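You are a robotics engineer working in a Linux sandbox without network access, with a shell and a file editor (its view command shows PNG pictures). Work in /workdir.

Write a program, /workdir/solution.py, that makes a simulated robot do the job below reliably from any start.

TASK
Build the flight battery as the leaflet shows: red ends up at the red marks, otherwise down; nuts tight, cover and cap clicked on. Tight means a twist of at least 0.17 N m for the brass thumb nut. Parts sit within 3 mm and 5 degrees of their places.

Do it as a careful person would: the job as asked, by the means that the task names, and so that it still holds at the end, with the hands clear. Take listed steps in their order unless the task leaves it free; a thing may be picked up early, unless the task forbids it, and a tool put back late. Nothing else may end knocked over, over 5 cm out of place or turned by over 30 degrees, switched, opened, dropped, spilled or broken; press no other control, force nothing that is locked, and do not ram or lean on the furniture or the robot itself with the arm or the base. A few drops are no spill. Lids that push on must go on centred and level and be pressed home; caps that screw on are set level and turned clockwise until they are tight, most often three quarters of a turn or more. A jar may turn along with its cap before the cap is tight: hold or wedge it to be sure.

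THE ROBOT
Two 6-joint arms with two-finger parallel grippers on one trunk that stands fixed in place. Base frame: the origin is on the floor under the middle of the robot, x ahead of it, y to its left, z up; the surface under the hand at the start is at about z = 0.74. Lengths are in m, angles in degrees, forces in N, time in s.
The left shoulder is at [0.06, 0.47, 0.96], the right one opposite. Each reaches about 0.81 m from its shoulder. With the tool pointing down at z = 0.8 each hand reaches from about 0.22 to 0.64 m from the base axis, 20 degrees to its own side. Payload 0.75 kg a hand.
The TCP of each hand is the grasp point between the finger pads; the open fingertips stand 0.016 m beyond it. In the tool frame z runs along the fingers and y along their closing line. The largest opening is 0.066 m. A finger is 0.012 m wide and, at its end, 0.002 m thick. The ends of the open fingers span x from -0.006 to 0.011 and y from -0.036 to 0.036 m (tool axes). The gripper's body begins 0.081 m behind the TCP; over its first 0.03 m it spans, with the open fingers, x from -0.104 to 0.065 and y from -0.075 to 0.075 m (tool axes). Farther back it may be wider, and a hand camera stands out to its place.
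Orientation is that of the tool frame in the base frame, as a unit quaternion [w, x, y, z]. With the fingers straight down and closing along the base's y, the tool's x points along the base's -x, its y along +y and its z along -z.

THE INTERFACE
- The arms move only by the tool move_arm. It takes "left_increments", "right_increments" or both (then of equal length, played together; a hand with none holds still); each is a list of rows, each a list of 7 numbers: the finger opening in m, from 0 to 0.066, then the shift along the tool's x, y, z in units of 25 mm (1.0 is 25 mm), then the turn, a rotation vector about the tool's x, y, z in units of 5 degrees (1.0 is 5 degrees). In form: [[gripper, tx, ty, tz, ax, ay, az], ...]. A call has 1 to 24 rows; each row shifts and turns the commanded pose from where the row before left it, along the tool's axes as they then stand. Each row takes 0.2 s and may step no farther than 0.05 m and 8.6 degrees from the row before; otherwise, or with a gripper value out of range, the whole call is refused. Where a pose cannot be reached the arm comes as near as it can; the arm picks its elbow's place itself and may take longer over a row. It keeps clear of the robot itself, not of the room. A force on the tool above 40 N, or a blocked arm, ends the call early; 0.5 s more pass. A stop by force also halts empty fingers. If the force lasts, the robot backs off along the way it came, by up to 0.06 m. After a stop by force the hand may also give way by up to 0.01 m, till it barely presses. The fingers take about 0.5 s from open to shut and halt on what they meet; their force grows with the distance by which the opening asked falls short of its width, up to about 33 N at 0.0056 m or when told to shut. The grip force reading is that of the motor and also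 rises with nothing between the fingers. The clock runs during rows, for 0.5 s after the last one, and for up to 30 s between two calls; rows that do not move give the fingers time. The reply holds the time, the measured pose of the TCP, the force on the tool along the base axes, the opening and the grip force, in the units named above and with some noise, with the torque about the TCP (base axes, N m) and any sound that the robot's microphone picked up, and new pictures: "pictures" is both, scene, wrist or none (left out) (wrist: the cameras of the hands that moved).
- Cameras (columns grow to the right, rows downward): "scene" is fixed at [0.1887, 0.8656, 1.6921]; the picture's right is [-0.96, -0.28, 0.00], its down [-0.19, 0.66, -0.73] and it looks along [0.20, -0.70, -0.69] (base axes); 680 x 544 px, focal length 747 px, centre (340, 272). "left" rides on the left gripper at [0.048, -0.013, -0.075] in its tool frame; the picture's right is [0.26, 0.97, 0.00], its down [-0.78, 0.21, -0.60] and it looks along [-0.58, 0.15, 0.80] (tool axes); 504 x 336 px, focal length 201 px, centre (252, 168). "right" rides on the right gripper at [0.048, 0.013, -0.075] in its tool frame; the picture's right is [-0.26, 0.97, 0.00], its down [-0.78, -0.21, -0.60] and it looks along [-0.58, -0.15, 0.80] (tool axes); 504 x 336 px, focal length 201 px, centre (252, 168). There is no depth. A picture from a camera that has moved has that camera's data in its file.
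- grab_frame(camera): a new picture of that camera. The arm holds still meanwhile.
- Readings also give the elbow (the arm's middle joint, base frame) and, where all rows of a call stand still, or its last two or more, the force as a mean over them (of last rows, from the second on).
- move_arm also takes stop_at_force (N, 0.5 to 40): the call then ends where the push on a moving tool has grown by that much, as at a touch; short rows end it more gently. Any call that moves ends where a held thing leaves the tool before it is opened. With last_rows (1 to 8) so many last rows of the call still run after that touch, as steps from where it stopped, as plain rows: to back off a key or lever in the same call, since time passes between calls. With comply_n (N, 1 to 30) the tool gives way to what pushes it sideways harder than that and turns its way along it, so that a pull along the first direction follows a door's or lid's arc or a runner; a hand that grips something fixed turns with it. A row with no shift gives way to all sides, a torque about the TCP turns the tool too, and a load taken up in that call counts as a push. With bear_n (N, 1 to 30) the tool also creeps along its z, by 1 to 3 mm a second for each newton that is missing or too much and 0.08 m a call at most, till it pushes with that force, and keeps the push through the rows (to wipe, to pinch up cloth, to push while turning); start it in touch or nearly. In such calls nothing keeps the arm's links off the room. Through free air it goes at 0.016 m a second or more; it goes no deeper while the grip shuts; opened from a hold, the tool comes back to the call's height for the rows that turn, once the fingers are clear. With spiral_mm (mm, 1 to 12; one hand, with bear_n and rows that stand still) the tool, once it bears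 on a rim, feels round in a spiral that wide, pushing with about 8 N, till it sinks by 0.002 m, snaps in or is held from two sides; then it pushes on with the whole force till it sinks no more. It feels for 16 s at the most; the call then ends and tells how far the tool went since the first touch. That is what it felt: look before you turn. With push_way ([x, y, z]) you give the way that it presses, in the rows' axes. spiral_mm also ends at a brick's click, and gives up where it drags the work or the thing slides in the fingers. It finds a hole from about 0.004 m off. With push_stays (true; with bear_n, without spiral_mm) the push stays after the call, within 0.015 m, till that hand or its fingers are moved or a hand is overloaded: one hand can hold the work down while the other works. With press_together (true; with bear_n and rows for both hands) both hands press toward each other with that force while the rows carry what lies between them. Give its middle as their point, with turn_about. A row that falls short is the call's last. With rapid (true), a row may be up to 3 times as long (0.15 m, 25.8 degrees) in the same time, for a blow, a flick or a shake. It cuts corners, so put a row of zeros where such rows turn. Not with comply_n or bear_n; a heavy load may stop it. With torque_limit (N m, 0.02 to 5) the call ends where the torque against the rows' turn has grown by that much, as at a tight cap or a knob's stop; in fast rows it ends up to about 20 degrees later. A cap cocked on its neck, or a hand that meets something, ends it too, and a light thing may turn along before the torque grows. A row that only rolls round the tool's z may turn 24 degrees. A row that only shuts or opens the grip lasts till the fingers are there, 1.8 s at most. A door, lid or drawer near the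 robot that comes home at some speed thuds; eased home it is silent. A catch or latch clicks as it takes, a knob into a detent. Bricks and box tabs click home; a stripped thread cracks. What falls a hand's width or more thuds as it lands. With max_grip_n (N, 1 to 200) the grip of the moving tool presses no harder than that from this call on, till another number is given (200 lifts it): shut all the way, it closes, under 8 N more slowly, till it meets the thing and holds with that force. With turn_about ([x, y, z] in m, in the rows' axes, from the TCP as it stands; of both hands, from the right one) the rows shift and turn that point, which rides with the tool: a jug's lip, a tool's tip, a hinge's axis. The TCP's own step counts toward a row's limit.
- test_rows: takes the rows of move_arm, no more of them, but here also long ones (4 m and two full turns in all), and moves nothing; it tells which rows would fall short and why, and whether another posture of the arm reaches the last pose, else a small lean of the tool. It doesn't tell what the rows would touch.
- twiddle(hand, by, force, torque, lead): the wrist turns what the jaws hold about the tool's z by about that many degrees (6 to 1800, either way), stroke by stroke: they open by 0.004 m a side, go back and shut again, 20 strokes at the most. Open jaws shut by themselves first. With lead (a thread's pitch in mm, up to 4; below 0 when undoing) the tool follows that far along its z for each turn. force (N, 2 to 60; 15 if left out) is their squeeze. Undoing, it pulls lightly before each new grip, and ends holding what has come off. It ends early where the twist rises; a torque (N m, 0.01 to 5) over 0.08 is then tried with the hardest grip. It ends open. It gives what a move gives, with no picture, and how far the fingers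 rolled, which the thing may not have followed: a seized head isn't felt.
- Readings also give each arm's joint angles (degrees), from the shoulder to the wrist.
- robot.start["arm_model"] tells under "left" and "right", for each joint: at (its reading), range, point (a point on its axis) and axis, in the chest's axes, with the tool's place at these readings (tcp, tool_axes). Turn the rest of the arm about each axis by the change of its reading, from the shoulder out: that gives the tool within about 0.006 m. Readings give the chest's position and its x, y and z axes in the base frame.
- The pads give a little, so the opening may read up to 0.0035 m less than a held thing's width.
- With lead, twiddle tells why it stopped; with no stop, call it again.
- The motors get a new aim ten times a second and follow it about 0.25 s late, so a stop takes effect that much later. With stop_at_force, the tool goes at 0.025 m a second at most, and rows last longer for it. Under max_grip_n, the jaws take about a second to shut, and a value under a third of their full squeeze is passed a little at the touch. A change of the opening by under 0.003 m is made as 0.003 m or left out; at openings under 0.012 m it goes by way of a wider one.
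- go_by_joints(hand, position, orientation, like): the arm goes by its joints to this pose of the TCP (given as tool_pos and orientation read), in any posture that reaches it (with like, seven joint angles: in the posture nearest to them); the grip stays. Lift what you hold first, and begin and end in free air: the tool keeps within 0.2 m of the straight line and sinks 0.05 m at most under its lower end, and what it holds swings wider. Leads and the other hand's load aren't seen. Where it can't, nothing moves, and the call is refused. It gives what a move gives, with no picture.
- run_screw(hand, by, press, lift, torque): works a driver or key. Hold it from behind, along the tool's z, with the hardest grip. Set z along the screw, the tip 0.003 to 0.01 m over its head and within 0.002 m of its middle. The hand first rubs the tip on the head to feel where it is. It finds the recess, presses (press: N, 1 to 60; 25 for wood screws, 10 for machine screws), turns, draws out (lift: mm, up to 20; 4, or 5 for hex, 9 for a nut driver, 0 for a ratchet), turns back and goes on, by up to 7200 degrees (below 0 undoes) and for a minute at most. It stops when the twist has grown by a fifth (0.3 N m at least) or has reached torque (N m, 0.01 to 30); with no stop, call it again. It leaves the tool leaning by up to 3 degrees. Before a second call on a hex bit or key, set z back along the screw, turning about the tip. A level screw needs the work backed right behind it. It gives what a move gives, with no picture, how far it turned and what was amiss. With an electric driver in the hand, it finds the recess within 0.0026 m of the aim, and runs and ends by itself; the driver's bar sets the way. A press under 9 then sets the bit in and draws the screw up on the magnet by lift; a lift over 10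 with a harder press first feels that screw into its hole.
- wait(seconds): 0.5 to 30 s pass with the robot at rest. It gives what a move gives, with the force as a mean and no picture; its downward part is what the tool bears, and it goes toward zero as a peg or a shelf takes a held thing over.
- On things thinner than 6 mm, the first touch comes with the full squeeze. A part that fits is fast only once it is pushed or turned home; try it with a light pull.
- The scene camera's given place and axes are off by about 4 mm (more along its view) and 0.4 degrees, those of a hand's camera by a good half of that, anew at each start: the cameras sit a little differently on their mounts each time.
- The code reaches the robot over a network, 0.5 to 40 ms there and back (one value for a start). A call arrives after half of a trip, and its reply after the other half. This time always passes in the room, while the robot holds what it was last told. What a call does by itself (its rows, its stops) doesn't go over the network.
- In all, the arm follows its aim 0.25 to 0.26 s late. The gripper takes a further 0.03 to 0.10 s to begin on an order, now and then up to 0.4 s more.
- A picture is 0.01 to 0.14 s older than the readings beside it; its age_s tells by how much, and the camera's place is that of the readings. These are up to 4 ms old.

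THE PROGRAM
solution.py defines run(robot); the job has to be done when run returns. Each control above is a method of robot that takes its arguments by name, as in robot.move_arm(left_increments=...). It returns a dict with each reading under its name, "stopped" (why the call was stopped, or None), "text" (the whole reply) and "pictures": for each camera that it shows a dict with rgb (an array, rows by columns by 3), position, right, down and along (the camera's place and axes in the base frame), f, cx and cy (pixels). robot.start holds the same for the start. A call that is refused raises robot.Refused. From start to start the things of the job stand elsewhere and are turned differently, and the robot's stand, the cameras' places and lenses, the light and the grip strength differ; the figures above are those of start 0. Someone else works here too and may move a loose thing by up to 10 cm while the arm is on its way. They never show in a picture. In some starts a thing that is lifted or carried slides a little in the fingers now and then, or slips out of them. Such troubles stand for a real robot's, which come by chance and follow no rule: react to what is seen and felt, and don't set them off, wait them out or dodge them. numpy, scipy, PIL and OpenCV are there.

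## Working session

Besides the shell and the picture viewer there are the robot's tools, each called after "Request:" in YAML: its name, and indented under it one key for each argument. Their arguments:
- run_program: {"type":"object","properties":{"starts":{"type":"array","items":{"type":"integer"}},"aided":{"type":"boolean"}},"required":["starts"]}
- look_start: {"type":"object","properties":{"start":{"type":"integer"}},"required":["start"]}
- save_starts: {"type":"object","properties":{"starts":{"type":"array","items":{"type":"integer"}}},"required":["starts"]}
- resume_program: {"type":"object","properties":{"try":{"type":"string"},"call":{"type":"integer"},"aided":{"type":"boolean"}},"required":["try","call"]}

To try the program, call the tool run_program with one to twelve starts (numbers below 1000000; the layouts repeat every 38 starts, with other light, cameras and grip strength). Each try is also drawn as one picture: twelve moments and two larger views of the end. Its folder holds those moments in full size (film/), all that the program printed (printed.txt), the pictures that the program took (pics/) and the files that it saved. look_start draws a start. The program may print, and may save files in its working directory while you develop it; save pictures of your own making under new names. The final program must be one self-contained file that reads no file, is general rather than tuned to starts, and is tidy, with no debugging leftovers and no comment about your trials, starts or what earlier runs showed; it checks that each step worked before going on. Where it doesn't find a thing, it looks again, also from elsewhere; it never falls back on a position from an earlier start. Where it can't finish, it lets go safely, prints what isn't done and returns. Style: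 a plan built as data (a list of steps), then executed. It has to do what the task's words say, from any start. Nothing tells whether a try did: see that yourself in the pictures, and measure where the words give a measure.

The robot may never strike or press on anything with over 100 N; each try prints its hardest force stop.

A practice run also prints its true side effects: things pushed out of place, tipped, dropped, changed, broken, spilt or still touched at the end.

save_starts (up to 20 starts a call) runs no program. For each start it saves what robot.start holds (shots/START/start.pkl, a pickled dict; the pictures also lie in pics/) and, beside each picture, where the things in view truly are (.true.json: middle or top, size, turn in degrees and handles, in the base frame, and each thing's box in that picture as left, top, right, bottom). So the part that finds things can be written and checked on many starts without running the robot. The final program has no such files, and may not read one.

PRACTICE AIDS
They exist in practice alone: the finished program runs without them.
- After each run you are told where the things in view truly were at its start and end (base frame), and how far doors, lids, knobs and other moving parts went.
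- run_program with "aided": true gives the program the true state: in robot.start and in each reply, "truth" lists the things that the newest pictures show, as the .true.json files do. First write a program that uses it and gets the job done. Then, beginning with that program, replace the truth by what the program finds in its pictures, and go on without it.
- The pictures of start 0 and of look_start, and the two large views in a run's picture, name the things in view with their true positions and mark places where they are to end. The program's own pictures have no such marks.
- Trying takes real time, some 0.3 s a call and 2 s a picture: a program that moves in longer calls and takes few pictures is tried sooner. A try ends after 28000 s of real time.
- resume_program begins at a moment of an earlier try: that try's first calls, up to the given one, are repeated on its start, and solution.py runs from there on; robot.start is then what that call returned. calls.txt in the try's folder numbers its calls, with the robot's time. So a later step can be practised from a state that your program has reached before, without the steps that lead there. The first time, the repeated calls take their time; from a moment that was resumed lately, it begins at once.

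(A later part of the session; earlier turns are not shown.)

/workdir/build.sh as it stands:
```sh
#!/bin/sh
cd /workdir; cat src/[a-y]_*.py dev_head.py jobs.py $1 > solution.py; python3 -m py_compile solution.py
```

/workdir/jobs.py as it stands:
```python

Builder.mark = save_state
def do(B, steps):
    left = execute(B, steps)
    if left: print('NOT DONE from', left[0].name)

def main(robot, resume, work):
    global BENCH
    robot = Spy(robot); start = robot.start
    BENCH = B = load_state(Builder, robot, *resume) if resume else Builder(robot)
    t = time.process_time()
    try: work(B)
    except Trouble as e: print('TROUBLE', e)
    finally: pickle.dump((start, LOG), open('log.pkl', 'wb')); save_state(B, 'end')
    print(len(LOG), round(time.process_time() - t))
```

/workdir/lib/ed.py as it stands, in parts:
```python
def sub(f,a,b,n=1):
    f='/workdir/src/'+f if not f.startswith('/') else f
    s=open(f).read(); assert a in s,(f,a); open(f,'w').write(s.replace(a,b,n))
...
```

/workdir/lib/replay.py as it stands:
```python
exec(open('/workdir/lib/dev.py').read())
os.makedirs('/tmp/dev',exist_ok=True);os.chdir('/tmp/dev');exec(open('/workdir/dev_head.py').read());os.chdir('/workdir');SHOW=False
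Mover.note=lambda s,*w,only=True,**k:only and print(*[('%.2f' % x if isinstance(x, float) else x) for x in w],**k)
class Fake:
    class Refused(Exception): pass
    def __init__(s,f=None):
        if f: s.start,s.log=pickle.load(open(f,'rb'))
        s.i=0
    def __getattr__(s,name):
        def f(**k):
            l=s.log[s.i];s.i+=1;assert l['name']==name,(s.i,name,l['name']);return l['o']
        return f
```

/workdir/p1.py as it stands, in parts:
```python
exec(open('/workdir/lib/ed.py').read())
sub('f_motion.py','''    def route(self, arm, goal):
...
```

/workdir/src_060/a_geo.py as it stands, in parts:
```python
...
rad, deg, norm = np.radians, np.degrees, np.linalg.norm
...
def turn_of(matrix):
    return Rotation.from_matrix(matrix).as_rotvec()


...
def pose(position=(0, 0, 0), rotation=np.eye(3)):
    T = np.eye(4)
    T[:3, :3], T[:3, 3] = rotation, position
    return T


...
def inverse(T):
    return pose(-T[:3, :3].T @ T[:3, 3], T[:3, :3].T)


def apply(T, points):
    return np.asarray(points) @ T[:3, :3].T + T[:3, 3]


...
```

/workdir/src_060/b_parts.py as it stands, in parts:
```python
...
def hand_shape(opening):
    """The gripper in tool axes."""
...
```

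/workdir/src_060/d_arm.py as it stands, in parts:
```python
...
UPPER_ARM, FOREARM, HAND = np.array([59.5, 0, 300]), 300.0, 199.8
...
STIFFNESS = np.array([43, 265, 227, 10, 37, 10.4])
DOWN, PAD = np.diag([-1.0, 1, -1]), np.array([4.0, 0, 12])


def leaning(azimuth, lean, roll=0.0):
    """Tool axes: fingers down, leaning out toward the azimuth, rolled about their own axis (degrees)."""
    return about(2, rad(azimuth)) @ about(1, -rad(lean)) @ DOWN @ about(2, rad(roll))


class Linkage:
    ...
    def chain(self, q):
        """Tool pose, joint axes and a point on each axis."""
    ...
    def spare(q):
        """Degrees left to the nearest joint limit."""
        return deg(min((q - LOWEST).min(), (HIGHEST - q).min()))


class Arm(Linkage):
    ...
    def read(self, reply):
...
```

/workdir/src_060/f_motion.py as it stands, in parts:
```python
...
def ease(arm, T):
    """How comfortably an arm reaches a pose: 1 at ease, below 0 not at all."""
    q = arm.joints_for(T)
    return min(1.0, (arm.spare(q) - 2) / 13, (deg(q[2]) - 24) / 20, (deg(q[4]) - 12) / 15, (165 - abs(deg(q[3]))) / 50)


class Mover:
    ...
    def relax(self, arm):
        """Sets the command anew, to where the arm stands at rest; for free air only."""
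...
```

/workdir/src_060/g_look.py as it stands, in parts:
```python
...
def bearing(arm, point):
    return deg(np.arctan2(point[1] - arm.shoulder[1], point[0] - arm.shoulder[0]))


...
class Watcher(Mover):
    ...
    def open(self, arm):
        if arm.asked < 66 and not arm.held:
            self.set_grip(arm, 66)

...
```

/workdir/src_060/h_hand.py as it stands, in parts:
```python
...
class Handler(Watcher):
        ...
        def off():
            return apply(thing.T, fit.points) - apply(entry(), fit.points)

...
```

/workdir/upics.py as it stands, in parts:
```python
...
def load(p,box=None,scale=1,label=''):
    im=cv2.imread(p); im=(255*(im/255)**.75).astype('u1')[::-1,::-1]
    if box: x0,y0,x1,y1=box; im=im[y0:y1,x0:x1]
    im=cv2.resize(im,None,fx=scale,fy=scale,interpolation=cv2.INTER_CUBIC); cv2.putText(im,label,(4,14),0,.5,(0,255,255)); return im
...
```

```bash
cd /workdir && cat > probe.py <<'E'
def work(B):
    def ask(arm, T):
        start = arm.chain(arm.aim)[0]
        step = inverse(start) @ T
        row = np.r_[0.03, step[:3, 3] / 25, deg(turn_of(step[:3, :3])) / 5]
        try: return B.robot.test_rows(**{arm.side + '_increments': [row.tolist()]})['text']
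        except B.robot.Refused as e: return 'REFUSED ' + str(e)
    arm = B.right
    B.relax(arm)
    for x in (340, 320, 300, 287, 270):
        T = pose((x, -209, 763.6), leaning(-22, 53))
        print(x, ask(arm, T)[:400].replace('\n', ' | '))
    for x, z in ((240, 770), (200, 770), (200, 800), (200, 830)):
        print('down', x, z, ask(arm, pose((x, -209, z), leaning(40, 0)))[:400].replace('\n', ' | '))
def run(robot): main(robot, None, work)
E
./build.sh probe.py
```

```text
(no output)
```

Request:
run_program:
  starts: [258]
  aided: true

```text
start 258: the program ran to its end; ended at 1 s after 10 calls; force stops 0; side effects: none; picture: runs/063_start258/film.png
truly, at the start (base frame, m): round cell middle [0.391, 0.289, 0.781], turned 94.0 degrees; round cell middle [0.441, 0.293, 0.781], turned 94.0 degrees; round cell middle [0.395, 0.239, 0.781], turned 94.0 degrees; round cell middle [0.444, 0.243, 0.781], turned 94.0 degrees; round cell middle [0.398, 0.19, 0.781], turned 94.0 degrees; round cell middle [0.448, 0.193, 0.781], turned 94.0 degrees; round cell middle [0.402, 0.14, 0.781], turned 94.0 degrees; round cell middle [0.451, 0.143, 0.781], turned 94.0 degrees; link frame middle [0.611, 0.255, 0.748], turned -96.0 degrees; copper link middle [0.379, -0.158, 0.746], turned -70.0 degrees; copper link middle [0.519, -0.214, 0.746], turned -113.0 degrees; copper link middle [0.438, -0.181, 0.746], turned -84.0 degrees; copper link middle [0.355, -0.279, 0.746], turned -110.0 degrees; balance board middle [0.591, -0.233, 0.756], turned -91.0 degrees; brass thumb nut middle [0.534, -0.415, 0.747], turned -53.0 degrees; brass thumb nut middle [0.588, -0.38, 0.747], turned -75.0 degrees
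truly, at the end (base frame, m): round cell middle [0.391, 0.289, 0.781], turned 94.0 degrees; round cell middle [0.441, 0.293, 0.781], turned 94.0 degrees; round cell middle [0.395, 0.239, 0.781], turned 94.0 degrees; round cell middle [0.444, 0.243, 0.781], turned 94.0 degrees; round cell middle [0.398, 0.19, 0.781], turned 94.0 degrees; round cell middle [0.448, 0.193, 0.781], turned 94.0 degrees; round cell middle [0.402, 0.14, 0.781], turned 94.0 degrees; round cell middle [0.451, 0.143, 0.781], turned 94.0 degrees; link frame middle [0.611, 0.255, 0.748], turned -96.0 degrees; copper link middle [0.379, -0.158, 0.746], turned -70.0 degrees; copper link middle [0.519, -0.214, 0.746], turned -113.0 degrees; copper link middle [0.438, -0.181, 0.746], turned -84.0 degrees; copper link middle [0.355, -0.279, 0.746], turned -110.0 degrees; balance board middle [0.591, -0.233, 0.756], turned -91.0 degrees; brass thumb nut middle [0.534, -0.415, 0.747], turned -53.0 degrees; brass thumb nut middle [0.588, -0.38, 0.747], turned -75.0 degrees
340 every row is in reach
320 right hand would fall short: row 1 (row 1: the arm would meet the robot's body; short by 0.007 m and 1.0 degrees; another posture of the arm reaches the last pose)
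300 right hand would fall short: row 1 (row 1: the arm would meet the robot's body; short by 0.016 m and 3.0 degrees; another posture of the arm reaches the last pose)
287 right hand would fall short: row 1 (row 1: the arm would meet the robot's body; short by 0.019 m and 3.0 degrees; no clear posture reaches the last pose from here; it does with the tool turned by [-2.0, 12.0, -8.0] degrees about the base axes)
270 right hand would fall short: row 1 (row 1: the arm would meet the robot's body; short by 0.061 m and 11.0 degrees; no clear posture reaches the last pose from here; it does with the tool turned by [-4.0, 24.0, -17.0] degrees about the base axes)
down 240 770 every row is in reach
down 200 770 right hand would fall short: row 1 (row 1: the arm would meet the robot's body; short by 0.064 m and 8.0 degrees; no clear posture reaches the last pose from here)
down 200 800 right hand would fall short: row 1 (row 1: the arm would meet the robot's body; short by 0.043 m and 6.0 degrees; no clear posture reaches the last pose from here)
down 200 830 right hand would fall short: row 1 (row 1: the arm would meet the robot's body; short by 0.025 m and 4.0 degrees; no clear posture reaches the last pose from here)
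10 0
```

```bash
cd /workdir && cat > probe.py <<'E'
def work(B):
    def ask(arm, T):
        step = inverse(arm.chain(arm.aim)[0]) @ T
        row = np.r_[0.03, step[:3, 3] / 25, deg(turn_of(step[:3, :3])) / 5]
        try: return B.robot.test_rows(**{arm.side + '_increments': [row.tolist()]})['text']
        except B.robot.Refused as e: return 'REFUSED ' + str(e)
    rng, out = np.random.default_rng(1), []
    for arm in B.arms: B.relax(arm)
    while len(out) < 130:
        arm = B.arms[len(out) % 3 > 0]
        y, z, lean = arm.sign * rng.uniform(0, 430), rng.choice([757, 764, 780, 800, 830, 860, 890]), rng.uniform(0, 59)
        az = bearing(arm, np.array([300, y, z])) + rng.uniform(-75, 75)
        at = lambda x: pose((x, y, z), leaning(az, lean))
        lo, hi = 170, 400
        xs = [x for x in range(lo, hi, 10) if ease(arm, at(x)) > 0.1]
        if len(xs) < 8 or xs[-1] - xs[0] != 10 * (len(xs) - 1): continue
        lo, hi = xs[0], xs[-1]
        a = ask(arm, at(lo))
        if 'every row' in a: out.append((arm.side, at(lo), 'free')); continue
        b = ask(arm, at(hi))
        if 'every row' not in b: out.append((arm.side, at(hi), 'hit ' + b)); continue
        for _ in range(6):
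            m = (lo + hi) / 2; t = ask(arm, at(m))
            if 'every row' in t: hi = m
            else: lo, a = m, t
        out.append((arm.side, at(hi), 'edge ' + a))
    pickle.dump(out, open('probe.pkl', 'wb'))
def run(robot): main(robot, None, work)
E
./build.sh probe.py
```

```text
(no output)
```

Request:
run_program:
  starts: [258]
  aided: true

```text
start 258: the program ran to its end; ended at 9 s after 693 calls; force stops 0; side effects: none; picture: runs/064_start258/film.png
truly, at the start (base frame, m): round cell middle [0.391, 0.289, 0.781], turned 94.0 degrees; round cell middle [0.441, 0.293, 0.781], turned 94.0 degrees; round cell middle [0.395, 0.239, 0.781], turned 94.0 degrees; round cell middle [0.444, 0.243, 0.781], turned 94.0 degrees; round cell middle [0.398, 0.19, 0.781], turned 94.0 degrees; round cell middle [0.448, 0.193, 0.781], turned 94.0 degrees; round cell middle [0.402, 0.14, 0.781], turned 94.0 degrees; round cell middle [0.451, 0.143, 0.781], turned 94.0 degrees; link frame middle [0.611, 0.255, 0.748], turned -96.0 degrees; copper link middle [0.379, -0.158, 0.746], turned -70.0 degrees; copper link middle [0.519, -0.214, 0.746], turned -113.0 degrees; copper link middle [0.438, -0.181, 0.746], turned -84.0 degrees; copper link middle [0.355, -0.279, 0.746], turned -110.0 degrees; balance board middle [0.591, -0.233, 0.756], turned -91.0 degrees; brass thumb nut middle [0.534, -0.415, 0.747], turned -53.0 degrees; brass thumb nut middle [0.588, -0.38, 0.747], turned -75.0 degrees
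truly, at the end (base frame, m): round cell middle [0.391, 0.289, 0.781], turned 94.0 degrees; round cell middle [0.441, 0.293, 0.781], turned 94.0 degrees; round cell middle [0.395, 0.239, 0.781], turned 94.0 degrees; round cell middle [0.444, 0.243, 0.781], turned 94.0 degrees; round cell middle [0.398, 0.19, 0.781], turned 94.0 degrees; round cell middle [0.448, 0.193, 0.781], turned 94.0 degrees; round cell middle [0.402, 0.14, 0.781], turned 94.0 degrees; round cell middle [0.451, 0.143, 0.781], turned 94.0 degrees; link frame middle [0.611, 0.255, 0.748], turned -96.0 degrees; copper link middle [0.379, -0.158, 0.746], turned -70.0 degrees; copper link middle [0.519, -0.214, 0.746], turned -113.0 degrees; copper link middle [0.438, -0.181, 0.746], turned -84.0 degrees; copper link middle [0.355, -0.279, 0.746], turned -110.0 degrees; balance board middle [0.591, -0.233, 0.756], turned -91.0 degrees; brass thumb nut middle [0.534, -0.415, 0.747], turned -53.0 degrees; brass thumb nut middle [0.588, -0.38, 0.747], turned -75.0 degrees
693 1
```

```bash
cd /workdir && cat > deck.py <<'E'
exec(open('/workdir/lib/off.py').read())
import collections
P=pickle.load(open('runs/064_start258/probe.pkl','rb'))
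print(collections.Counter((w.split()[0],'body' in w) for _,_,w in P))
pts=hand_shape(30).points
rows=[]
for side,T,w in P:
    p=apply(T,pts)
    if w.startswith('edge') and 'body' in w:
        rows.append((T[1,3],T[2,3],deg(np.arccos(-T[2,2])),*[min(p[p[:,2]<Z0][:,0],default=999) for Z0 in (780,800,820,840,860,900)],p[:,0].min(),p[p[:,0].argmin(),2]))
R=np.array(sorted(rows,key=lambda r:(r[1],r[2]))); np.set_printoptions(precision=0,threshold=9999); print(R)
print([ (round(T[0,3]),round(T[1,3]),round(T[2,3]),w[:110]) for s,T,w in P if w.startswith('hit')][:5])
E
OMP_NUM_THREADS=1 python3 deck.py; sed -n '/^class Shape/,$p' src/a_geo.py
```

```text
Counter({('edge', True): 79, ('free', False): 49, ('edge', False): 1, ('hit', True): 1})
[[ 275.  757.    3.  219.  208.  206.  173.  173.  173.  173.  842.]
 [-130.  757.    8.  212.  196.  195.  167.  165.  165.  165.  862.]
 [  33.  757.   13.  213.  204.  202.  179.  173.  173.  173.  845.]
 [-124.  757.   16.  219.  212.  212.  178.  178.  178.  178.  855.]
 [ -47.  757.   17.  220.  201.  170.  165.  164.  164.  164.  844.]
 [ 161.  757.   19.  226.  206.  169.  163.  162.  162.  161.  936.]
 [ 313.  757.   19.  215.  196.  164.  158.  158.  158.  154.  933.]
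 [-423.  757.   22.  219.  204.  187.  165.  163.  163.  163.  848.]
 [ 217.  757.   29.  217.  162.  151.  150.  150.  141.  133.  914.]
 [-188.  757.   29.  218.  175.  166.  161.  161.  154.  147.  913.]
 [ -40.  757.   35.  212.  164.  158.  158.  158.  132.  132.  902.]
 [ -76.  757.   37.  178.  163.  158.  158.  157.  130.  130.  897.]
 [ -27.  757.   38.  208.  201.  189.  178.  177.  177.  177.  840.]
 [ -58.  757.   40.  193.  179.  167.  165.  165.  154.  154.  891.]
 [ -87.  757.   45.  178.  170.  161.  161.  145.  133.  133.  878.]
 [ -14.  757.   48.  210.  189.  184.  180.  180.  180.  180.  835.]
 [-312.  757.   51.  189.  183.  181.  162.  144.  144.  144.  859.]
 [ 184.  764.    7.  212.  200.  191.  158.  156.  155.  155.  865.]
 [-115.  764.   17.  214.  205.  199.  177.  168.  168.  168.  851.]
 [ 141.  764.   19.  230.  208.  171.  165.  162.  162.  160.  943.]
 [-175.  764.   28.  215.  206.  202.  179.  173.  173.  173.  850.]
 [-135.  764.   34.  201.  197.  193.  183.  175.  175.  175.  849.]
 [-220.  764.   44.  190.  170.  170.  170.  155.  131.  131.  884.]
 [ -68.  764.   45.  180.  165.  164.  162.  148.  127.  127.  885.]
 [-154.  780.    5.  215.  207.  194.  188.  162.  160.  160.  884.]
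 [-181.  780.    6.  219.  210.  197.  194.  161.  160.  160.  886.]
 [-268.  780.    7.  209.  201.  189.  182.  148.  145.  145.  882.]
 [ 156.  780.   12.  221.  207.  191.  188.  158.  154.  154.  881.]
 [-310.  780.   17.  237.  225.  205.  164.  158.  155.  155.  867.]
 [ -71.  780.   18.  226.  212.  196.  187.  159.  156.  156.  875.]
 [ -69.  780.   30.  260.  242.  177.  165.  163.  163.  147.  936.]
 [ -80.  780.   34.  260.  241.  173.  161.  161.  158.  139.  929.]
 [-280.  780.   36.  239.  204.  158.  151.  150.  138.  124.  924.]
 [ 155.  780.   55.  193.  193.  193.  190.  184.  184.  184.  853.]
 [ -77.  800.    0.  999.  199.  191.  180.  175.  146.  146.  910.]
 [ -90.  800.    1.  999.  201.  192.  181.  175.  149.  148.  909.]
 [-253.  800.    1.  999.  214.  203.  191.  189.  156.  156.  910.]
 [-376.  800.    5.  999.  212.  203.  193.  192.  159.  159.  907.]
 [ -17.  800.   12.  999.  205.  198.  193.  186.  163.  148.  913.]
 [-233.  800.   13.  999.  214.  204.  195.  194.  161.  160.  901.]
 [ 105.  800.   15.  999.  206.  199.  192.  187.  159.  159.  889.]
 [ -87.  800.   15.  999.  212.  203.  194.  193.  160.  160.  886.]
 [ 173.  800.   17.  999.  204.  193.  175.  132.  122.  122.  887.]
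 [ 231.  800.   19.  999.  207.  195.  176.  131.  122.  122.  884.]
 [-297.  800.   21.  999.  208.  202.  192.  190.  159.  159.  887.]
 [ 242.  800.   23.  999.  206.  195.  173.  126.  118.  114.  972.]
 [ -45.  800.   23.  999.  211.  198.  176.  130.  122.  117.  971.]
 [ 293.  800.   25.  999.  212.  197.  176.  127.  121.  113.  969.]
 [  59.  800.   25.  999.  224.  208.  189.  158.  147.  147.  887.]
 [ 181.  800.   28.  999.  215.  198.  136.  125.  120.  107.  962.]
 [-133.  800.   30.  999.  239.  222.  160.  150.  147.  129.  957.]
 [-312.  800.   32.  999.  257.  238.  172.  159.  159.  140.  953.]
 [ -34.  800.   34.  999.  206.  200.  191.  174.  162.  162.  885.]
 [ 407.  800.   35.  999.  223.  206.  201.  165.  163.  163.  873.]
 [ 343.  800.   40.  999.  241.  168.  151.  147.  140.  115.  935.]
 [ -70.  800.   42.  999.  237.  172.  160.  147.  144.  128.  927.]
 [ -40.  800.   44.  999.  245.  171.  159.  151.  138.  123.  921.]
 [  -9.  800.   46.  999.  253.  163.  152.  152.  126.  110.  916.]
 [-218.  800.   46.  999.  254.  166.  155.  155.  128.  113.  915.]
 [  -9.  800.   49.  999.  258.  163.  155.  155.  121.  110.  908.]
 [  22.  800.   49.  999.  255.  158.  154.  154.  118.  108.  908.]
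 [ 121.  800.   58.  999.  156.  148.  148.  121.   90.   90.  881.]
 [-176.  830.    2.  999.  999.  202.  194.  185.  179.  146.  940.]
 [ -10.  830.    4.  999.  999.  198.  189.  180.  169.  130.  929.]
 [   9.  830.    5.  999.  999.  202.  193.  184.  176.  143.  916.]
 [-409.  830.    9.  999.  999.  209.  199.  191.  140.  136.  929.]
 [-168.  830.    9.  999.  999.  191.  180.  171.  122.  117.  929.]
 [ 345.  830.   11.  999.  999.  202.  193.  185.  179.  146.  918.]
 [ -22.  830.   12.  999.  999.  187.  177.  167.  113.  107.  924.]
 [  62.  830.   16.  999.  999.  199.  192.  184.  171.  147.  919.]
 [-295.  830.   19.  999.  999.  202.  187.  170.  128.  122.  924.]
 [ 133.  830.   23.  999.  999.  193.  178.  155.  100.   91. 1001.]
 [ 239.  830.   25.  999.  999.  194.  179.  152.  101.   89.  996.]
 [-189.  830.   37.  999.  999.  207.  181.  117.  104.   77.  971.]
 [-368.  860.   10.  999.  999.  999.  999.  158.  139.  105.  963.]
 [-345.  860.   52.  999.  999.  999.  999.  192.  147.  147.  904.]
 [-349.  860.   58.  999.  999.  999.  999.  108.  100.   43.  940.]
 [-404.  890.    7.  999.  999.  999.  999.  999.  163.  100.  992.]
 [-430.  890.   15.  999.  999.  999.  999.  999.  170.  108.  988.]]
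[(240, -237, 800, "hit right hand would fall short: row 1 (row 1: the arm would meet the robot's body; short by 0.013 m and 2.0 d")]
class Shape:
    def __init__(self, *solids):
        self.solids = solids
        self.points = np.vstack([s.corners for s in solids])
        self.boxes = np.array([(s.corners.min(0), s.corners.max(0)) for s in solids])
        self.middle = (self.points.min(0) + self.points.max(0)) / 2
        self.radius = norm(self.points - self.middle, axis=1).max() + 1

    def distance(self, points, enough):
        """How far the nearest of the points lies outside, as far as that is less than enough."""
        lows, highs = self.boxes[:, 0] - enough, self.boxes[:, 1] + enough
        points = points[((points > lows.min(0)) & (points < highs.max(0))).all(1)]
        if not len(points):
            return enough
        near = ((lows < points.max(0)) & (highs > points.min(0))).all(1)
        return min([enough] + [self.solids[k].distance(points).min() for k in np.flatnonzero(near)])


class Body:
    def __init__(self, kind, shape, T):
        self.kind, self.shape, self.T = kind, shape, T


def clearance(body, others, enough=15.0):
    """Room between a body and the others, as far as it is less than enough."""
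    middle = apply(body.T, body.shape.middle)
    for other in others:
        if norm(apply(other.T, other.shape.middle) - middle) < body.shape.radius + other.shape.radius + enough:
            for a, b in ((body, other), (other, body)):
                if enough > 0:
                    enough = b.shape.distance(apply(inverse(b.T) @ a.T, a.shape.points), enough)
    return enough


def lowest(body):
    return (body.shape.points @ body.T[2, :3]).min() + body.T[2, 3]
```

```bash
cd /workdir && cat > deck2.py <<'E'
exec(open('/workdir/lib/off.py').read())
from scipy.optimize import least_squares
P=pickle.load(open('runs/064_start258/probe.pkl','rb'))
E=np.array([T for s,T,w in P if w.startswith('edge') and 'body' in w and T[2,3]<850]); F=np.array([T for s,T,w in P if w=='free'])
def dist(Ts,pts,r,X0,Z0):
    p=np.einsum('nij,kj->nki',Ts[:,:3,:3],pts)+Ts[:,None,:3,3]
    dx,dz=p[...,0]-X0,p[...,2]-Z0
    return (np.hypot(np.maximum(dx,0),np.maximum(dz,0))+np.minimum(np.maximum(dx,dz),0)-r)
np.set_printoptions(precision=1,threshold=9999)
pts=hand_shape(30).points
for X0,Z0 in itertools.product((140,160,180,200),(760,780,800,820)):
    d=dist(E,pts,0,X0,Z0).min(1); print(X0,Z0,'%.1f %.1f %.1f sd %.1f'%(d.min(),d.mean(),d.max(),d.std()),end=' | ')
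print()
def model(v):
    X0,Z0=v[:2]
    a=np.array([0,0,v[2]]); b=np.array([0,0,-200.]); line=np.linspace(a,b,21)
    pts=np.vstack([line,[[v[4],0,v[5]]],[[0,v[7],v[8]],[0,-v[7],v[8]]]]); r=np.r_[[v[3]]*21,v[6],v[9],v[9]]
    return pts,r,X0,Z0
best=None
for k in range(30):
    v0=np.array([170,800,0,35,48,-85,40,50,-95,35.])+np.random.default_rng(k).normal(0,10,10)
    s=least_squares(lambda v:np.r_[dist(E,*model(v)).min(1),np.minimum(dist(F,*model(v)).min(1),0)],v0,loss='soft_l1',f_scale=3)
    if best is None or s.cost<best.cost: best=s
D=dist(E,*model(best.x)); print(best.x,best.cost); print(np.sort(D.min(1))); print(np.bincount(D.argmin(1)))
E
OMP_NUM_THREADS=1 python3 deck2.py; grep -n "ease(" src/*.py | cut -c1-160
```

```text
140 760 41.3 69.6 88.7 sd 12.9 | 140 780 24.5 57.4 78.6 sd 13.5 | 140 800 9.0 46.0 70.2 sd 13.8 | 140 820 7.8 35.3 61.9 sd 13.4 | 160 760 26.1 55.5 74.3 sd 12.6 | 160 780 13.7 42.6 60.9 sd 12.9 | 160 800 -1.7 30.7 52.0 sd 13.5 | 160 820 -12.2 20.0 43.7 sd 13.2 | 180 760 10.7 43.1 71.0 sd 13.0 | 180 780 -0.9 29.4 51.4 sd 12.1 | 180 800 -10.2 16.8 33.9 sd 12.0 | 180 820 -21.7 5.9 25.6 sd 12.0 | 200 760 2.5 32.8 67.9 sd 15.2 | 200 780 -11.6 17.9 49.9 sd 12.9 | 200 800 -20.9 5.0 31.0 sd 10.4 | 200 820 -30.2 -6.3 11.0 sd 10.0 | 
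[239.7 857.6  -9.1 -19.7 -11.5 -62.8   5.3  33.5 -78.2 -17.7] 328.52445639038166
[-12.8 -10.6 -10.3  -9.4  -7.8  -7.5  -6.   -5.2  -4.6  -4.4  -3.8  -3.6  -3.3  -3.2  -2.9  -2.7  -2.   -2.   -1.8  -1.7  -1.4  -1.3  -1.3  -1.   -1.   -1.   -0.8  -0.7  -0.7  -0.5  -0.4  -0.2   0.1
   0.1   0.2   0.3   0.3   0.4   0.4   0.6   0.6   0.7   0.7   0.7   0.8   0.8   0.8   0.8   0.9   0.9   0.9   1.    1.1   1.2   1.3   1.6   1.6   1.8   2.2   2.4   2.6   2.6   2.9   3.    3.2   3.7
   3.8   4.5   4.5   4.6   4.9   5.5   9.7  10. ]
[12  0  4  3  0  0  0  0  0  0  2  0  0  1  0  0  0  0  0  0  0 35 12  5]
src/f_motion.py:31:def ease(arm, T):
src/g_look.py:34:            if ease(arm, T) > 0.2 and T[2, 3] > floor:
src/g_look.py:35:                options.append((lean / 10 + abs(swing) / 15 + more / 25 - 2 * ease(arm, T), T))
src/g_look.py:107:        return [T for T in poses if ease(arm, T) > 0.3]
src/g_look.py:241:            if ease(observer, T) > 0.25 and -0.78 < unit(ray)[2] < -0.2:
src/g_look.py:242:                options.append((cost + norm(ray) / 60 + 3 * (unit(ray) @ across) ** 2 - ease(observer, T), T))
src/h_hand.py:45:        comfort = min(ease(arm, T), ease(arm, shifted(T, rise * Z)))
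src/h_hand.py:165:            if deg(norm(twist_between(thing.taken, thing.rest)[3:])) > (20 if ease(arm, T) > 0.05 else 5):
src/h_hand.py:211:        """Gets the held part into its place and down to release(); where it sticks, it is lifted and lined up anew."""
src/h_hand.py:231:            elif self.lower(arm, release()) < 3.2:
src/h_hand.py:273:                if (ease(arm, T @ hold) > 0.4 and clearance(Body(thing.kind, thing.shape, T), others, 30) >= 30
src/i_jobs.py:155:        T = next(T for T in poses if min(ease(arm, T), ease(arm, shifted(T, 25 * Z))) > 0.4)
```

```bash
cd /workdir && cat >> deck2.py <<'E'
print('----')
def model(v):
    X0,Z0=v[:2]
    pts=np.array([[0,0,5],[v[2],0,v[3]],[v[4],v[5],v[6]],[v[4],-v[5],v[6]],[v[7],0,v[8]],[0,0,-200],[v[14],0,v[15]]]); r=np.array([v[9],v[10],v[11],v[11],v[12],v[13],v[16]])
    return pts,r,X0,Z0
res=[]
for k in range(120):
    v0=np.array([170,790,0,-60,0,45,-90,48,-90,30,50,40,35,45,-60,-120,35.])+np.random.default_rng(k).normal(0,12,17)
    s=least_squares(lambda v:np.r_[dist(E,*model(v)).min(1),np.minimum(dist(F,*model(v)).min(1),0),0.01*(v-v0)],v0,loss='soft_l1',f_scale=2)
    res.append(s)
for s in sorted(res,key=lambda s:s.cost)[:4]:
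    D=dist(E,*model(s.x)); print(s.x,round(s.cost),np.percentile(D.min(1),[0,5,50,95,100]),np.bincount(D.argmin(1)))
E
OMP_NUM_THREADS=1 python3 deck2.py | sed -n '/----/,$p'
```

```text
----
[ 249.8  854.6   -8.8  -51.2   -5.4   26.4  -77.5   37.2  -63.7  -28.7   -3.9  -20.3  -38.    26.1  -32.  -108.7    7.9] 164 [-14.9  -6.2   0.1   3.1   7.7] [15 32  7  3 11  0  6]
[ 242.3  847.4   -8.7  -51.4   -4.1   28.2  -77.2   37.9  -63.9  -21.4    3.5  -14.   -30.9    3.4  -45.3 -113.7   25. ] 172 [-14.9  -5.7   0.1   4.    7.6] [14 32  9  2 12  0  5]
[ 241.5  846.5   -8.6  -51.4   -5.5   27.9  -77.6   36.5  -63.6  -20.7    4.3  -12.5  -29.    27.3  -44.5 -114.4   25.7] 172 [-15.2  -5.8  -0.    3.8   7.5] [14 33  8  3 12  0  4]
[ 242.   847.5   -9.2  -52.9   -6.3   28.9  -78.    54.3  -46.6  -21.4    4.8  -14.1  -38.2   31.1  -23.7 -109.9   11. ] 182 [-15.8  -6.2   0.1   3.6   5.8] [14 38  6  2  8  0  6]
```

```bash
cd /workdir && cat > deck3.py <<'E'
exec(open('/workdir/deck2.py').read().split('np.set_printoptions')[0])
np.set_printoptions(precision=1,threshold=9999)
def d2(Ts,pts,X0,Z0):
    p=np.einsum('nij,kj->nki',Ts[:,:3,:3],pts)+Ts[:,None,:3,3]
    return np.maximum(p[...,0]-X0,p[...,2]-Z0).min(1)
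def m1(v): return np.linspace([0,0,v[2]],[v[3],0,-200],15),v[0],v[1]
def m2(v): return np.vstack([np.linspace([0,0,v[2]],[0,0,-200],15),[[v[3],v[4],v[5]],[v[3],-v[4],v[5]],[v[6],0,v[7]]]]),v[0],v[1]
for m,v0 in ((m1,[240,850,-30,0]),(m2,[220,840,0,0,50,-80,30,-60])):
    res=[least_squares(lambda v:np.r_[d2(E,*m(v)),np.minimum(d2(F,*m(v)),0)],v0+np.random.default_rng(k).normal(0,12,len(v0)),loss='soft_l1',f_scale=5) for k in range(40)]
    s=min(res,key=lambda s:s.cost); print(s.x,s.cost,np.percentile(d2(E,*m(s.x)),[0,5,25,50,75,95,100]),np.sort(d2(F,*m(s.x)))[:4])
pts=hand_shape(30).points
for X0,Z0 in itertools.product((190,200,210,220),(800,820,840)):
    d=d2(E,pts,X0,Z0); print(X0,Z0,'%.0f %.0f %.0f sd %.1f'%(d.min(),d.mean(),d.max(),d.std()),end=' | ')
# the poses that past runs used
print()
import collections
low=[]
for f in sorted(glob.glob('runs/05[02]_*/log.pkl')):
    start,L=pickle.load(open(f,'rb'))
    Ts=[]
    for l in L:
        for side in ('left','right'):
            if l['name']=='move_arm' and side+'_increments' in l['args']:
                w,x,y,z=l['o'][side+'_orientation']; Ts.append(pose(1000*np.array(l['o'][side+'_tool_pos']),Rotation.from_quat([x,y,z,w]).as_matrix()))
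    d=d2(np.array(Ts),*m2(s.x)); T=Ts[d.argmin()]
    print(f[5:17],round(d.min()),T[:3,3],round(deg(np.arccos(-T[2,2]))),round(d2(np.array(Ts),pts,200,820).min()))
E
OMP_NUM_THREADS=1 python3 deck3.py
```

```text
[234.8 844.9 -14.8  -2.7] 1331.0221376792215 [-21.1 -17.4  -3.9  -0.1   4.   11.2  19.9] [-1.6  9.7 11.5 20. ]
[217.2 847.1 -17.   -3.1  32.4 -48.4  25.4 -70.1] 531.3210682361263 [-10.5  -7.2  -3.1   0.4   2.8   5.5  13.3] [-2.2 13.  18.1 23.3]
190 800 -15 9 31 sd 9.3 | 190 820 -26 -1 16 sd 10.5 | 190 840 -38 -10 9 sd 10.8 | 200 800 -21 4 24 sd 9.4 | 200 820 -30 -6 11 sd 9.9 | 200 840 -42 -16 1 sd 10.7 | 210 800 -27 -0 22 sd 10.5 | 210 820 -35 -11 11 sd 9.3 | 210 840 -46 -21 -4 sd 10.5 | 220 800 -32 -5 18 sd 11.8 | 220 820 -41 -16 4 sd 9.4 | 220 840 -50 -26 -9 sd 9.9 | 
050_start100 42 [ 404.7 -193.   765.2] 52 35
050_start101 31 [ 347.5 -291.4  762.1] 44 22
050_start90/ 35 [386.7 -59.5 760.7] 50 21
050_start91/ 42 [ 351.  -189.6  766.4] 40 27
050_start92/ 43 [ 358.4 -340.4  761.1] 43 31
050_start93/ 29 [ 365.5 -169.7  767.6] 51 20
050_start94/ 19 [343.  -75.9 760. ] 49 10
050_start95/ 48 [ 375.4 -209.5  794.2] 50 41
050_start96/ 37 [ 392.2 -276.4  764. ] 50 36
050_start97/ 37 [ 389.9 -181.3  760.4] 49 32
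050_start98/ 58 [ 406.4 -284.6  758.7] 43 39
050_start99/ 39 [ 365.7 -101.2  760. ] 44 30
052_start105 38 [ 363.9 -166.4  758.6] 43 30
052_start29/ 37 [ 363.5 -166.6  756.4] 43 29
052_start35/ 46 [394.1 -82.  760.5] 49 39
052_start67/ 51 [ 364.4 -161.6  792.2] 44 36
```

```bash
cd /workdir && cat > deck4.py <<'E'
exec(open('/workdir/deck3.py').read().split('for m,v0 in')[0])
def m3(v): return np.array([[0,0,v[2]],[v[3],0,v[4]],[0,v[5],v[6]],[0,-v[5],v[6]],[0,0,v[7]]]),v[0],v[1]
def m4(v): return np.array([[0,0,v[2]]]+[[x,y,z] for x,y in ((v[3],0),(0,v[4]),(0,-v[4])) for z in np.linspace(v[5],-200,7)]),v[0],v[1]
def m5(v): return np.array([[0,y*v[2],z] for y in (-1,1) for z in np.linspace(v[3],-200,8)]),v[0],v[1]
for m,v0 in ((m3,[217,847,-17,25,-70,32,-48,-110]),(m4,[217,847,-17,25,32,-60]),(m5,[225,847,25,-40])):
    res=[least_squares(lambda v:np.r_[d2(E,*m(v)),np.minimum(d2(F,*m(v)),0)],v0+np.random.default_rng(k).normal(0,8,len(v0)),loss='soft_l1',f_scale=5) for k in range(40)]
    s=min(res,key=lambda s:s.cost); print(s.x,s.cost,np.percentile(d2(E,*m(s.x)),[0,5,25,50,75,95,100]),np.sort(d2(F,*m(s.x)))[:4])
pts=np.array([(0,0,-17),(25,0,-70),(0,32,-48),(0,-32,-48)]+[(0,0,z) for z in range(-80,-201,-20)])
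d=d2(E,pts,217,847); print(np.sort(d)); 
for k in np.argsort(d)[-5:]: print(d[k],E[k][:3,3],E[k][:3,2])
for x in (340,320,300,287): print(x,d2(np.array([pose((x,-209,763.6),leaning(-22,53))]),pts,217,847))
E
OMP_NUM_THREADS=1 python3 deck4.py
```

```text
[ 220.   844.8  -15.1   24.2  -67.5   29.5  -47.7 -119.7] 500.2009361928595 [-11.8  -6.5  -2.5   0.    2.2   6.7  14.2] [-2.4  9.2 18.5 24.4]
[220.6 842.4 -12.9  14.2  28.1 -46.4] 567.6690153036168 [-10.9  -7.4  -3.3   0.2   2.9   7.6  11.2] [-1.6  0.8 13.  18.6]
[217.6 855.6  25.1 -28.2] 889.9118913026172 [-9.7 -8.9 -5.   1.2  3.6 10.9 14.7] [ 2.2  4.7 11.1 16.1]
[-9.9 -7.5 -7.2 -7.1 -5.8 -5.2 -4.6 -4.  -4.  -3.9 -3.8 -3.5 -3.3 -3.3 -2.9 -2.9 -2.8 -2.7 -2.6 -2.3 -2.3 -2.2 -1.7 -1.6 -1.4 -0.8 -0.8 -0.7 -0.7 -0.7 -0.4 -0.4 -0.2 -0.2 -0.1 -0.   0.   0.1  0.5
  0.8  0.8  0.9  1.   1.   1.   1.1  1.4  2.2  2.3  2.4  2.5  2.6  2.7  3.1  3.1  3.5  3.7  3.8  3.9  4.1  4.3  4.6  4.6  4.6  4.9  5.   5.1  5.2  5.8  5.8  6.4  9.4 11.8 16.4]
5.819807114472951 [276.6 -40.  800. ] [ 0.6  0.4 -0.7]
6.385104027160594 [ 255.9 -123.8  757. ] [ 0.   0.3 -1. ]
9.368259177609872 [ 271.4 -187.6  757. ] [ 0.4  0.3 -0.9]
11.804432497705164 [ 265.2 -423.   757. ] [ 0.2 -0.3 -0.9]
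16.398919646520028 [284.8 -58.3 757. ] [ 0.4  0.5 -0.8]
340 [12.9]
320 [0.9]
300 [-5.9]
287 [-11.2]
```

```bash
cd /workdir && python3 - <<'E'
exec(open('lib/ed.py').read())
sub('d_arm.py','''DOWN, PAD = np.diag([-1.0, 1, -1]), np.array([4.0, 0, 12])
''','''DOWN, PAD = np.diag([-1.0, 1, -1]), np.array([4.0, 0, 12])

# The robot keeps the core of each hand (tool axes) ahead of this x or over this z, clear of its own deck.
CORE = np.array([(0, 0, -13)] + [(x, y, z) for x, y in ((14, 0), (0, 28), (0, -28)) for z in range(-46, -201, -22)])
DECK = np.array([221.0, 842.0])
''')
sub('f_motion.py','''    return min(1.0, (arm.spare(q) - 2) / 13, (deg(q[2]) - 24) / 20, (deg(q[4]) - 12) / 15, (165 - abs(deg(q[3]))) / 50)
''','''    deck = (apply(arm.chain(q)[0], CORE)[:, ::2] - DECK).max(1).min() if T[0, 3] < DECK[0] + HAND + 40 else np.inf
    return min(1.0, (deck - 12) / 20, (arm.spare(q) - 2) / 13,
               (deg(q[2]) - 24) / 20, (deg(q[4]) - 12) / 15, (165 - abs(deg(q[3]))) / 50)
''')
E
cat lib/replay.py | head -20; cat src/g_look.py
```

```text
exec(open('/workdir/lib/dev.py').read())
os.makedirs('/tmp/dev',exist_ok=True);os.chdir('/tmp/dev');exec(open('/workdir/dev_head.py').read());os.chdir('/workdir');SHOW=False
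Mover.note=lambda s,*w,only=True,**k:only and print(*[('%.2f' % x if isinstance(x, float) else x) for x in w],**k)
class Fake:
    class Refused(Exception): pass
    def __init__(s,f=None):
        if f: s.start,s.log=pickle.load(open(f,'rb'))
        s.i=0
    def __getattr__(s,name):
        def f(**k):
            l=s.log[s.i];s.i+=1;assert l['name']==name,(s.i,name,l['name']);return l['o']
        return f


# ------------------------------------------------------------------- looking

NEEDED = {"base": 1, "rack": 1, "cell": 8, "cover": 1, "board": 1, "frame": 1, "link": 4, "nut": 2, "cap": 1}
LOOSE = ("cover", "board", "frame", "link", "nut", "cap")
TALL = ("base", "rack", "cell", "cover", "leaflet")


def bearing(arm, point):
    return deg(np.arctan2(point[1] - arm.shoulder[1], point[0] - arm.shoulder[0]))


def aimed(arm, point, distance, axes, ahead=20.0):
    """Tool pose with these axes whose camera has the point at this distance, clear of the fingers."""
    eye = arm.lens[:3, 3]
    return pose(point - axes @ (eye + unit(np.array([ahead, 0, 30]) - eye) * distance), axes)


class Watcher(Mover):
    """Takes pictures and finds the parts."""

    def picture(self, arm):
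        shot = self.robot.grab_frame(camera=arm.side)["pictures"][arm.side]
        arm.view = self.world.view(arm, shot)
        return arm.view

    def behold(self, arm, point, distance, roll=0.0, floor=0.0, leans=(0, 10, 20, 30, 40)):
        """Brings a hand's camera to where it looks down on a point, and takes a picture."""
        self.open(arm)
        options = []
        for lean, swing, more in itertools.product(leans, (0, -20, 20), (0, 40, 80)):
            T = aimed(arm, point, distance + more, leaning(bearing(arm, point) + swing, lean, roll))
            if ease(arm, T) > 0.2 and T[2, 3] > floor:
                options.append((lean / 10 + abs(swing) / 15 + more / 25 - 2 * ease(arm, T), T))
        for _, T in sorted(options, key=lambda option: option[0]):
            if self.room(arm, T, without=[self.other(arm)], enough=25) >= 25:
                self.travel(arm, T)
                return self.picture(arm)
        raise Trouble("no place to look from")

    def scan(self, view):
        """Learns from the known things in a picture and adds the missing ones that it shows."""
        world = self.world
        for thing in list(world.things):
            others = world.bodies(thing)
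            bare = view.bare(thing, others) if norm(thing.T[:3, 3] - view.eye) < 430 else 0
            if bare > 0.5 and world.sight(view, thing, 0.7) is False:
                if bare > 0.85 and thing.kind in LOOSE and not thing.placed and view.likeness(thing, others) < 0.4:
                    self.note("forget", thing.kind, thing.T[:3, 3])
                    world.forget(thing)
        world.mind_cover(view)
        for kind in self.missing():
            bounds = (270, 800), (world.middle - TABLE_SIDE - 10, world.middle + TABLE_SIDE + 10)
            if kind == "base" or world.of("cell" if kind == "cell" else "base"):
                shape = rack_shape(SLOTS) if kind == "rack" else SHAPES[kind]
                for probe, stance in world.spot(view, kind, bounds, shape):
                    if kind in self.missing() and norm(probe.T[:3, 3] - view.eye) < 430:
                        world.adopt(view, probe, stance)
        self.name_cells(view)
        if world.things:
            world.find_leaflet(view)

    def missing(self):
        return [kind for kind, count in NEEDED.items() if len(self.world.of(kind)) < count]

    def begin(self):
        """Finds the fingers in each hand's picture, and the base with each hand."""
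        for arm in self.arms:
            arm.view = self.world.view(arm, self.robot.start["pictures"][arm.side])
            self.world.sight(arm.view, arm)
            arm.blind = cv2.dilate(arm.view.silhouette([arm]), np.ones((31, 31), np.uint8))
        for arm in self.arms[::-1]:
            self.park(self.other(arm))
            for x, y in ((570, -20), (520, 50), (600, -90)):
                self.scan(self.behold(arm, np.array([x, y, TABLE]), 250, 0, 895))
                if self.world.things:
                    break
        if not self.world.things:
            raise Trouble("the base is not found")

    def read_marks(self):
        """Finds the holes of the base that have a red mark."""
        world, base, red = self.world, self.world.base, {}
        for distance, roll in ((190, 0), (210, 30), (210, -30), (240, 60), (240, -60)):
            view = self.behold(self.right, apply(base.T, BLOCK_TOP * Z), distance, roll, 870)
            for x, y in HOLES if world.sight(view, base, 0.5) else ():
                points = apply(base.T, [(np.sign(x) * 26.5, y + along, BLOCK_TOP + 0.3) for along in range(-5, 6)])
                pixels = view.project(points)
                shown = view.inside(pixels) & view.open_to(points, world.bodies(), 2)
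                shown[shown] = self.right.blind[tuple(pixels[shown].astype(int).T[::-1])] == 0
                if shown.sum() > 4:
                    colour = np.median(view.sample(pixels[shown]), axis=0)
                    red[x, y] = colour[0] > 1.4 * colour[1]
                    self.note("mark", x, y, colour)
            if len(red) == len(HOLES) and sum(red.values()) == len(HOLES) / 2:
                self.marked = [hole for hole in HOLES if red[hole]]
                base.shape = base_shape(self.marked)
                return
        raise Trouble("the red marks cannot be made out")

    def stands(self, arm):
        """Poses from which a hand can look the table over."""
        places = itertools.product(range(300, 760, 45), range(-480, 481, 60), (860, 900))
        poses = [pose(p, leaning(bearing(arm, p), lean, roll)) for p in places
                 for lean, roll in itertools.product((0, 18, 36), (-60, -30, 0, 30, 60)) if arm.sign * p[1] > -70]
        return [T for T in poses if ease(arm, T) > 0.3]

    def shown(self, arm, T, points, screens=()):
        """Which points a hand at T has in its picture, near enough to make a small part out."""
        view = copy.copy(arm.view)
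        view.T = T @ arm.lens
        way, pixels = points - view.eye, view.project(points)
        shown = view.inside(pixels, 25) & (-way[:, 2] > 0.0026 * (way ** 2).sum(1))
        shown[shown] = arm.blind[tuple(pixels[shown].astype(int).T[::-1])] == 0
        shown[shown] = view.open_to(points[shown], screens)
        return shown

    def search(self, kinds, near=None):
        """Looks, the most promising view first, till these kinds of parts are found. Tells whether they are."""
        across = self.world.middle + np.arange(-TABLE_SIDE, TABLE_SIDE, 18)
        points = np.array(list(itertools.product(range(320, 770, 18), across, [TABLE + 6])))
        chance = np.ones(len(points)) if near is None else 0.02 + np.exp(-0.5 * (norm(points - near, axis=1) / 70) ** 2)
        stands = [(arm, T, self.shown(arm, T, points)) for arm in self.arms for T in self.stands(arm)]
        for _ in range(26):
            if not set(kinds) & set(self.missing()):
                return True
            screens = [b for b in self.world.bodies() if b.kind.startswith(TALL)]
            for body in screens:
                chance[np.min([s.distance(apply(inverse(body.T), points)) for s in body.shape.solids], axis=0) < 15] = 0
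            stands.sort(key=lambda stand: -chance @ stand[2])
            stands[:150] = [(arm, T, self.shown(arm, T, points, screens)) for arm, T, _ in stands[:150]]
            for arm, T, shown in sorted(stands[:150], key=lambda stand: -chance @ stand[2]):
                floor = 850 if {"rack", "cover"}.isdisjoint(self.missing()) else 890
                if T[2, 3] > floor and self.room(arm, T, without=[self.other(arm)], enough=25) >= 25:
                    break
            chance[shown] *= 0.2
            with contextlib.suppress(Trouble):
                self.open(arm)
                self.make_way(arm)
                self.travel(arm, T)
                self.scan(self.picture(arm))
                self.note("look", arm.side, T[:3, 3], shown.sum(), self.missing())
        return not set(kinds) & set(self.missing())

    def open(self, arm):
        if arm.asked < 66 and not arm.held:
            self.set_grip(arm, 66)

    def make_way(self, arm):
        if self.other(arm).sign * self.other(arm).T[1, 3] < 150:
            self.park(self.other(arm))

    def end_up(self, view, cell):
        """The kind of a standing cell by the colour of its upper end, or None if the picture leaves that open."""
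        seen, _, points = view.surface(cell, self.world.bodies(cell))
        band = seen[(points[:, 2] > 60) & (norm(points[:, :2], axis=1) > 6)]
        red, teal = np.sum(band[:, 0] > 1.5 * band[:, 1]), np.sum(band[:, 1] > 1.2 * band[:, 0])
        self.note("ends", len(band), red, teal)
        if len(band) > 15 and red > 0.45 * len(band):
            return "cell, red up"
        return "cell, red down" if len(band) > 15 and red < 0.12 * len(band) and teal > 0.25 * len(band) else None

    def name_cells(self, view):
        """Tells new cells apart by their upper ends. One that lies flat counts as of the kind that is short."""
        world = self.world
        for cell in [t for t in world.things if t.kind == "cell"]:
            kind = self.end_up(view, cell)
            if kind and tilt_of(cell.T) > 45 and len(world.of(kind)) >= len(HOLES) / 2:
                kind = "cell, red down" if kind == "cell, red up" else "cell, red up"
                world.put(cell, cell.T @ pose(70 * Z, about(0, np.pi)), spread((2, 2, 0.2), (0.1, 0.1, 3)))
            cell.become(kind or "cell")
            if not (kind and world.sight(view, cell, 0.5)):
                world.things.remove(cell)
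            self.note(cell.kind, view.share)

    def find_cells(self):
        """Looks for the missing cells in the slots of the rack."""
        world = self.world
        for attempt, roll in enumerate((0, 30, -30, 60, -60)):
            self.find("rack")
            rack = world.of("rack")[0]
            view = self.behold(self.left, rack.T[:3, 3] + 40 * Z, 190 + 10 * attempt, roll, 860)
            if world.sight(view, rack, 0.6 if world.of("cell") else 0.67):
                rack.shape = SHAPES["rack"]
                for T in (rack.T @ flat(x, y, 6) for x, y in SLOTS):
                    if all(norm((cell.T - T)[:2, 3]) > 15 for cell in world.of("cell")):
                        world.add("cell", T, spread((1.5, 1.5, 0.5), (0.5, 0.5, 1)))
                self.name_cells(view)
            elif not world.of("cell"):
                world.forget(rack)
                self.scan(view)
            if "cell" not in self.missing():
                return

    def find(self, kind):
        """Looks for the parts of a kind that are missing, first where one was last seen."""
        if kind == "cell" and kind in self.missing():
            self.find_cells()
        if kind in self.missing():
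            self.search([kind], self.world.last_seen.get(kind))
        if kind in self.missing():
            self.world.dropped.add(kind)
        if not self.world.of(kind):
            raise Trouble(f"no {kind} is found")

    def examine(self, thing):
        """Finds out, by close views from above and aslant, how a fallen part rests. Gives it anew."""
        world, kind, middle = self.world, thing.kind, apply(thing.T, thing.shape.middle)
        views = [self.behold(self.right, middle, 150, leans=leans) for leans in ((30, 40, 50), (0, 10, 20, 30, 40))]
        world.forget(thing)
        options = []
        for tilt, favour in FALLEN[kind].tilts.items():
            fits = [world.trial(view, kind, FALLEN[kind].shape, middle[:2], tumbled(kind, tilt)) for view in views]
            options.append((np.mean([share for share, _ in fits]) + favour, tilt, fits[-1][1]))
            self.note("stance", tilt, *[float(share) for share, _ in fits], end=" | ")
        _, tilt, probe = max(options, key=lambda option: option[0])
        self.note("rests", tilt, probe.T[:3, 3], probe.T[:3, 2])
        thing = world.adopt(views[-1], probe, tumbled(kind, tilt))
        if not thing:
            raise Trouble(f"the {kind} is not where it was")
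        return thing

    def post(self, observer, body, support, hands):
        """Puts the idle hand's camera where it sees a body over its support, out of the working hand's way.

        The first of the hands is the working one as it holds that body; the others are further poses of it.
        """
        self.open(observer)
        worker = self.other(observer)
        point = apply(body.T, body.shape.middle * (1, 1, 0))
        others = self.world.bodies(*self.arms, worker.held)
        across = unit(point - apply(hands[0].T, worker.lens[:3, 3]))
        azimuth = bearing(observer, point)
        stands = [(-ahead / 100, aimed(observer, point, distance, leaning(azimuth + swing, lean), ahead))
                  for swing, lean, ahead, distance in itertools.product(
                      range(-60, 61, 20), range(15, 66, 10), (27, -15, -45), (160, 190, 220, 260, 310))]
        options = []
        for cost, T in stands + [(-1.5, observer.T)]:
            ray = point - apply(T, observer.lens[:3, 3])
            if ease(observer, T) > 0.25 and -0.78 < unit(ray)[2] < -0.2:
                options.append((cost + norm(ray) / 60 + 3 * (unit(ray) @ across) ** 2 - ease(observer, T), T))
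        view = copy.copy(observer.view)
        for least, (_, T) in itertools.product((0.6, 0.3), sorted(options, key=lambda option: option[0])):
            hand = Body("hand", observer.shape, T)
            view.T = T @ observer.lens
            if (lowest(hand) > TABLE + 35 and clearance(hand, hands + others, 22) >= 22
                    and view.bare(body, others + [hand, hands[0]]) > least
                    and view.bare(support, [hand, hands[0], body]) > least - 0.15):
                self.note("post", T[:3, 3], view.eye, view.bare(body, others + [hand, hands[0]]), view.bare(support, [hand, hands[0], body]))
                with contextlib.suppress(Trouble):
                    return None if T is observer.T else self.travel(observer, T, aside=False)
        self.park(observer)
```

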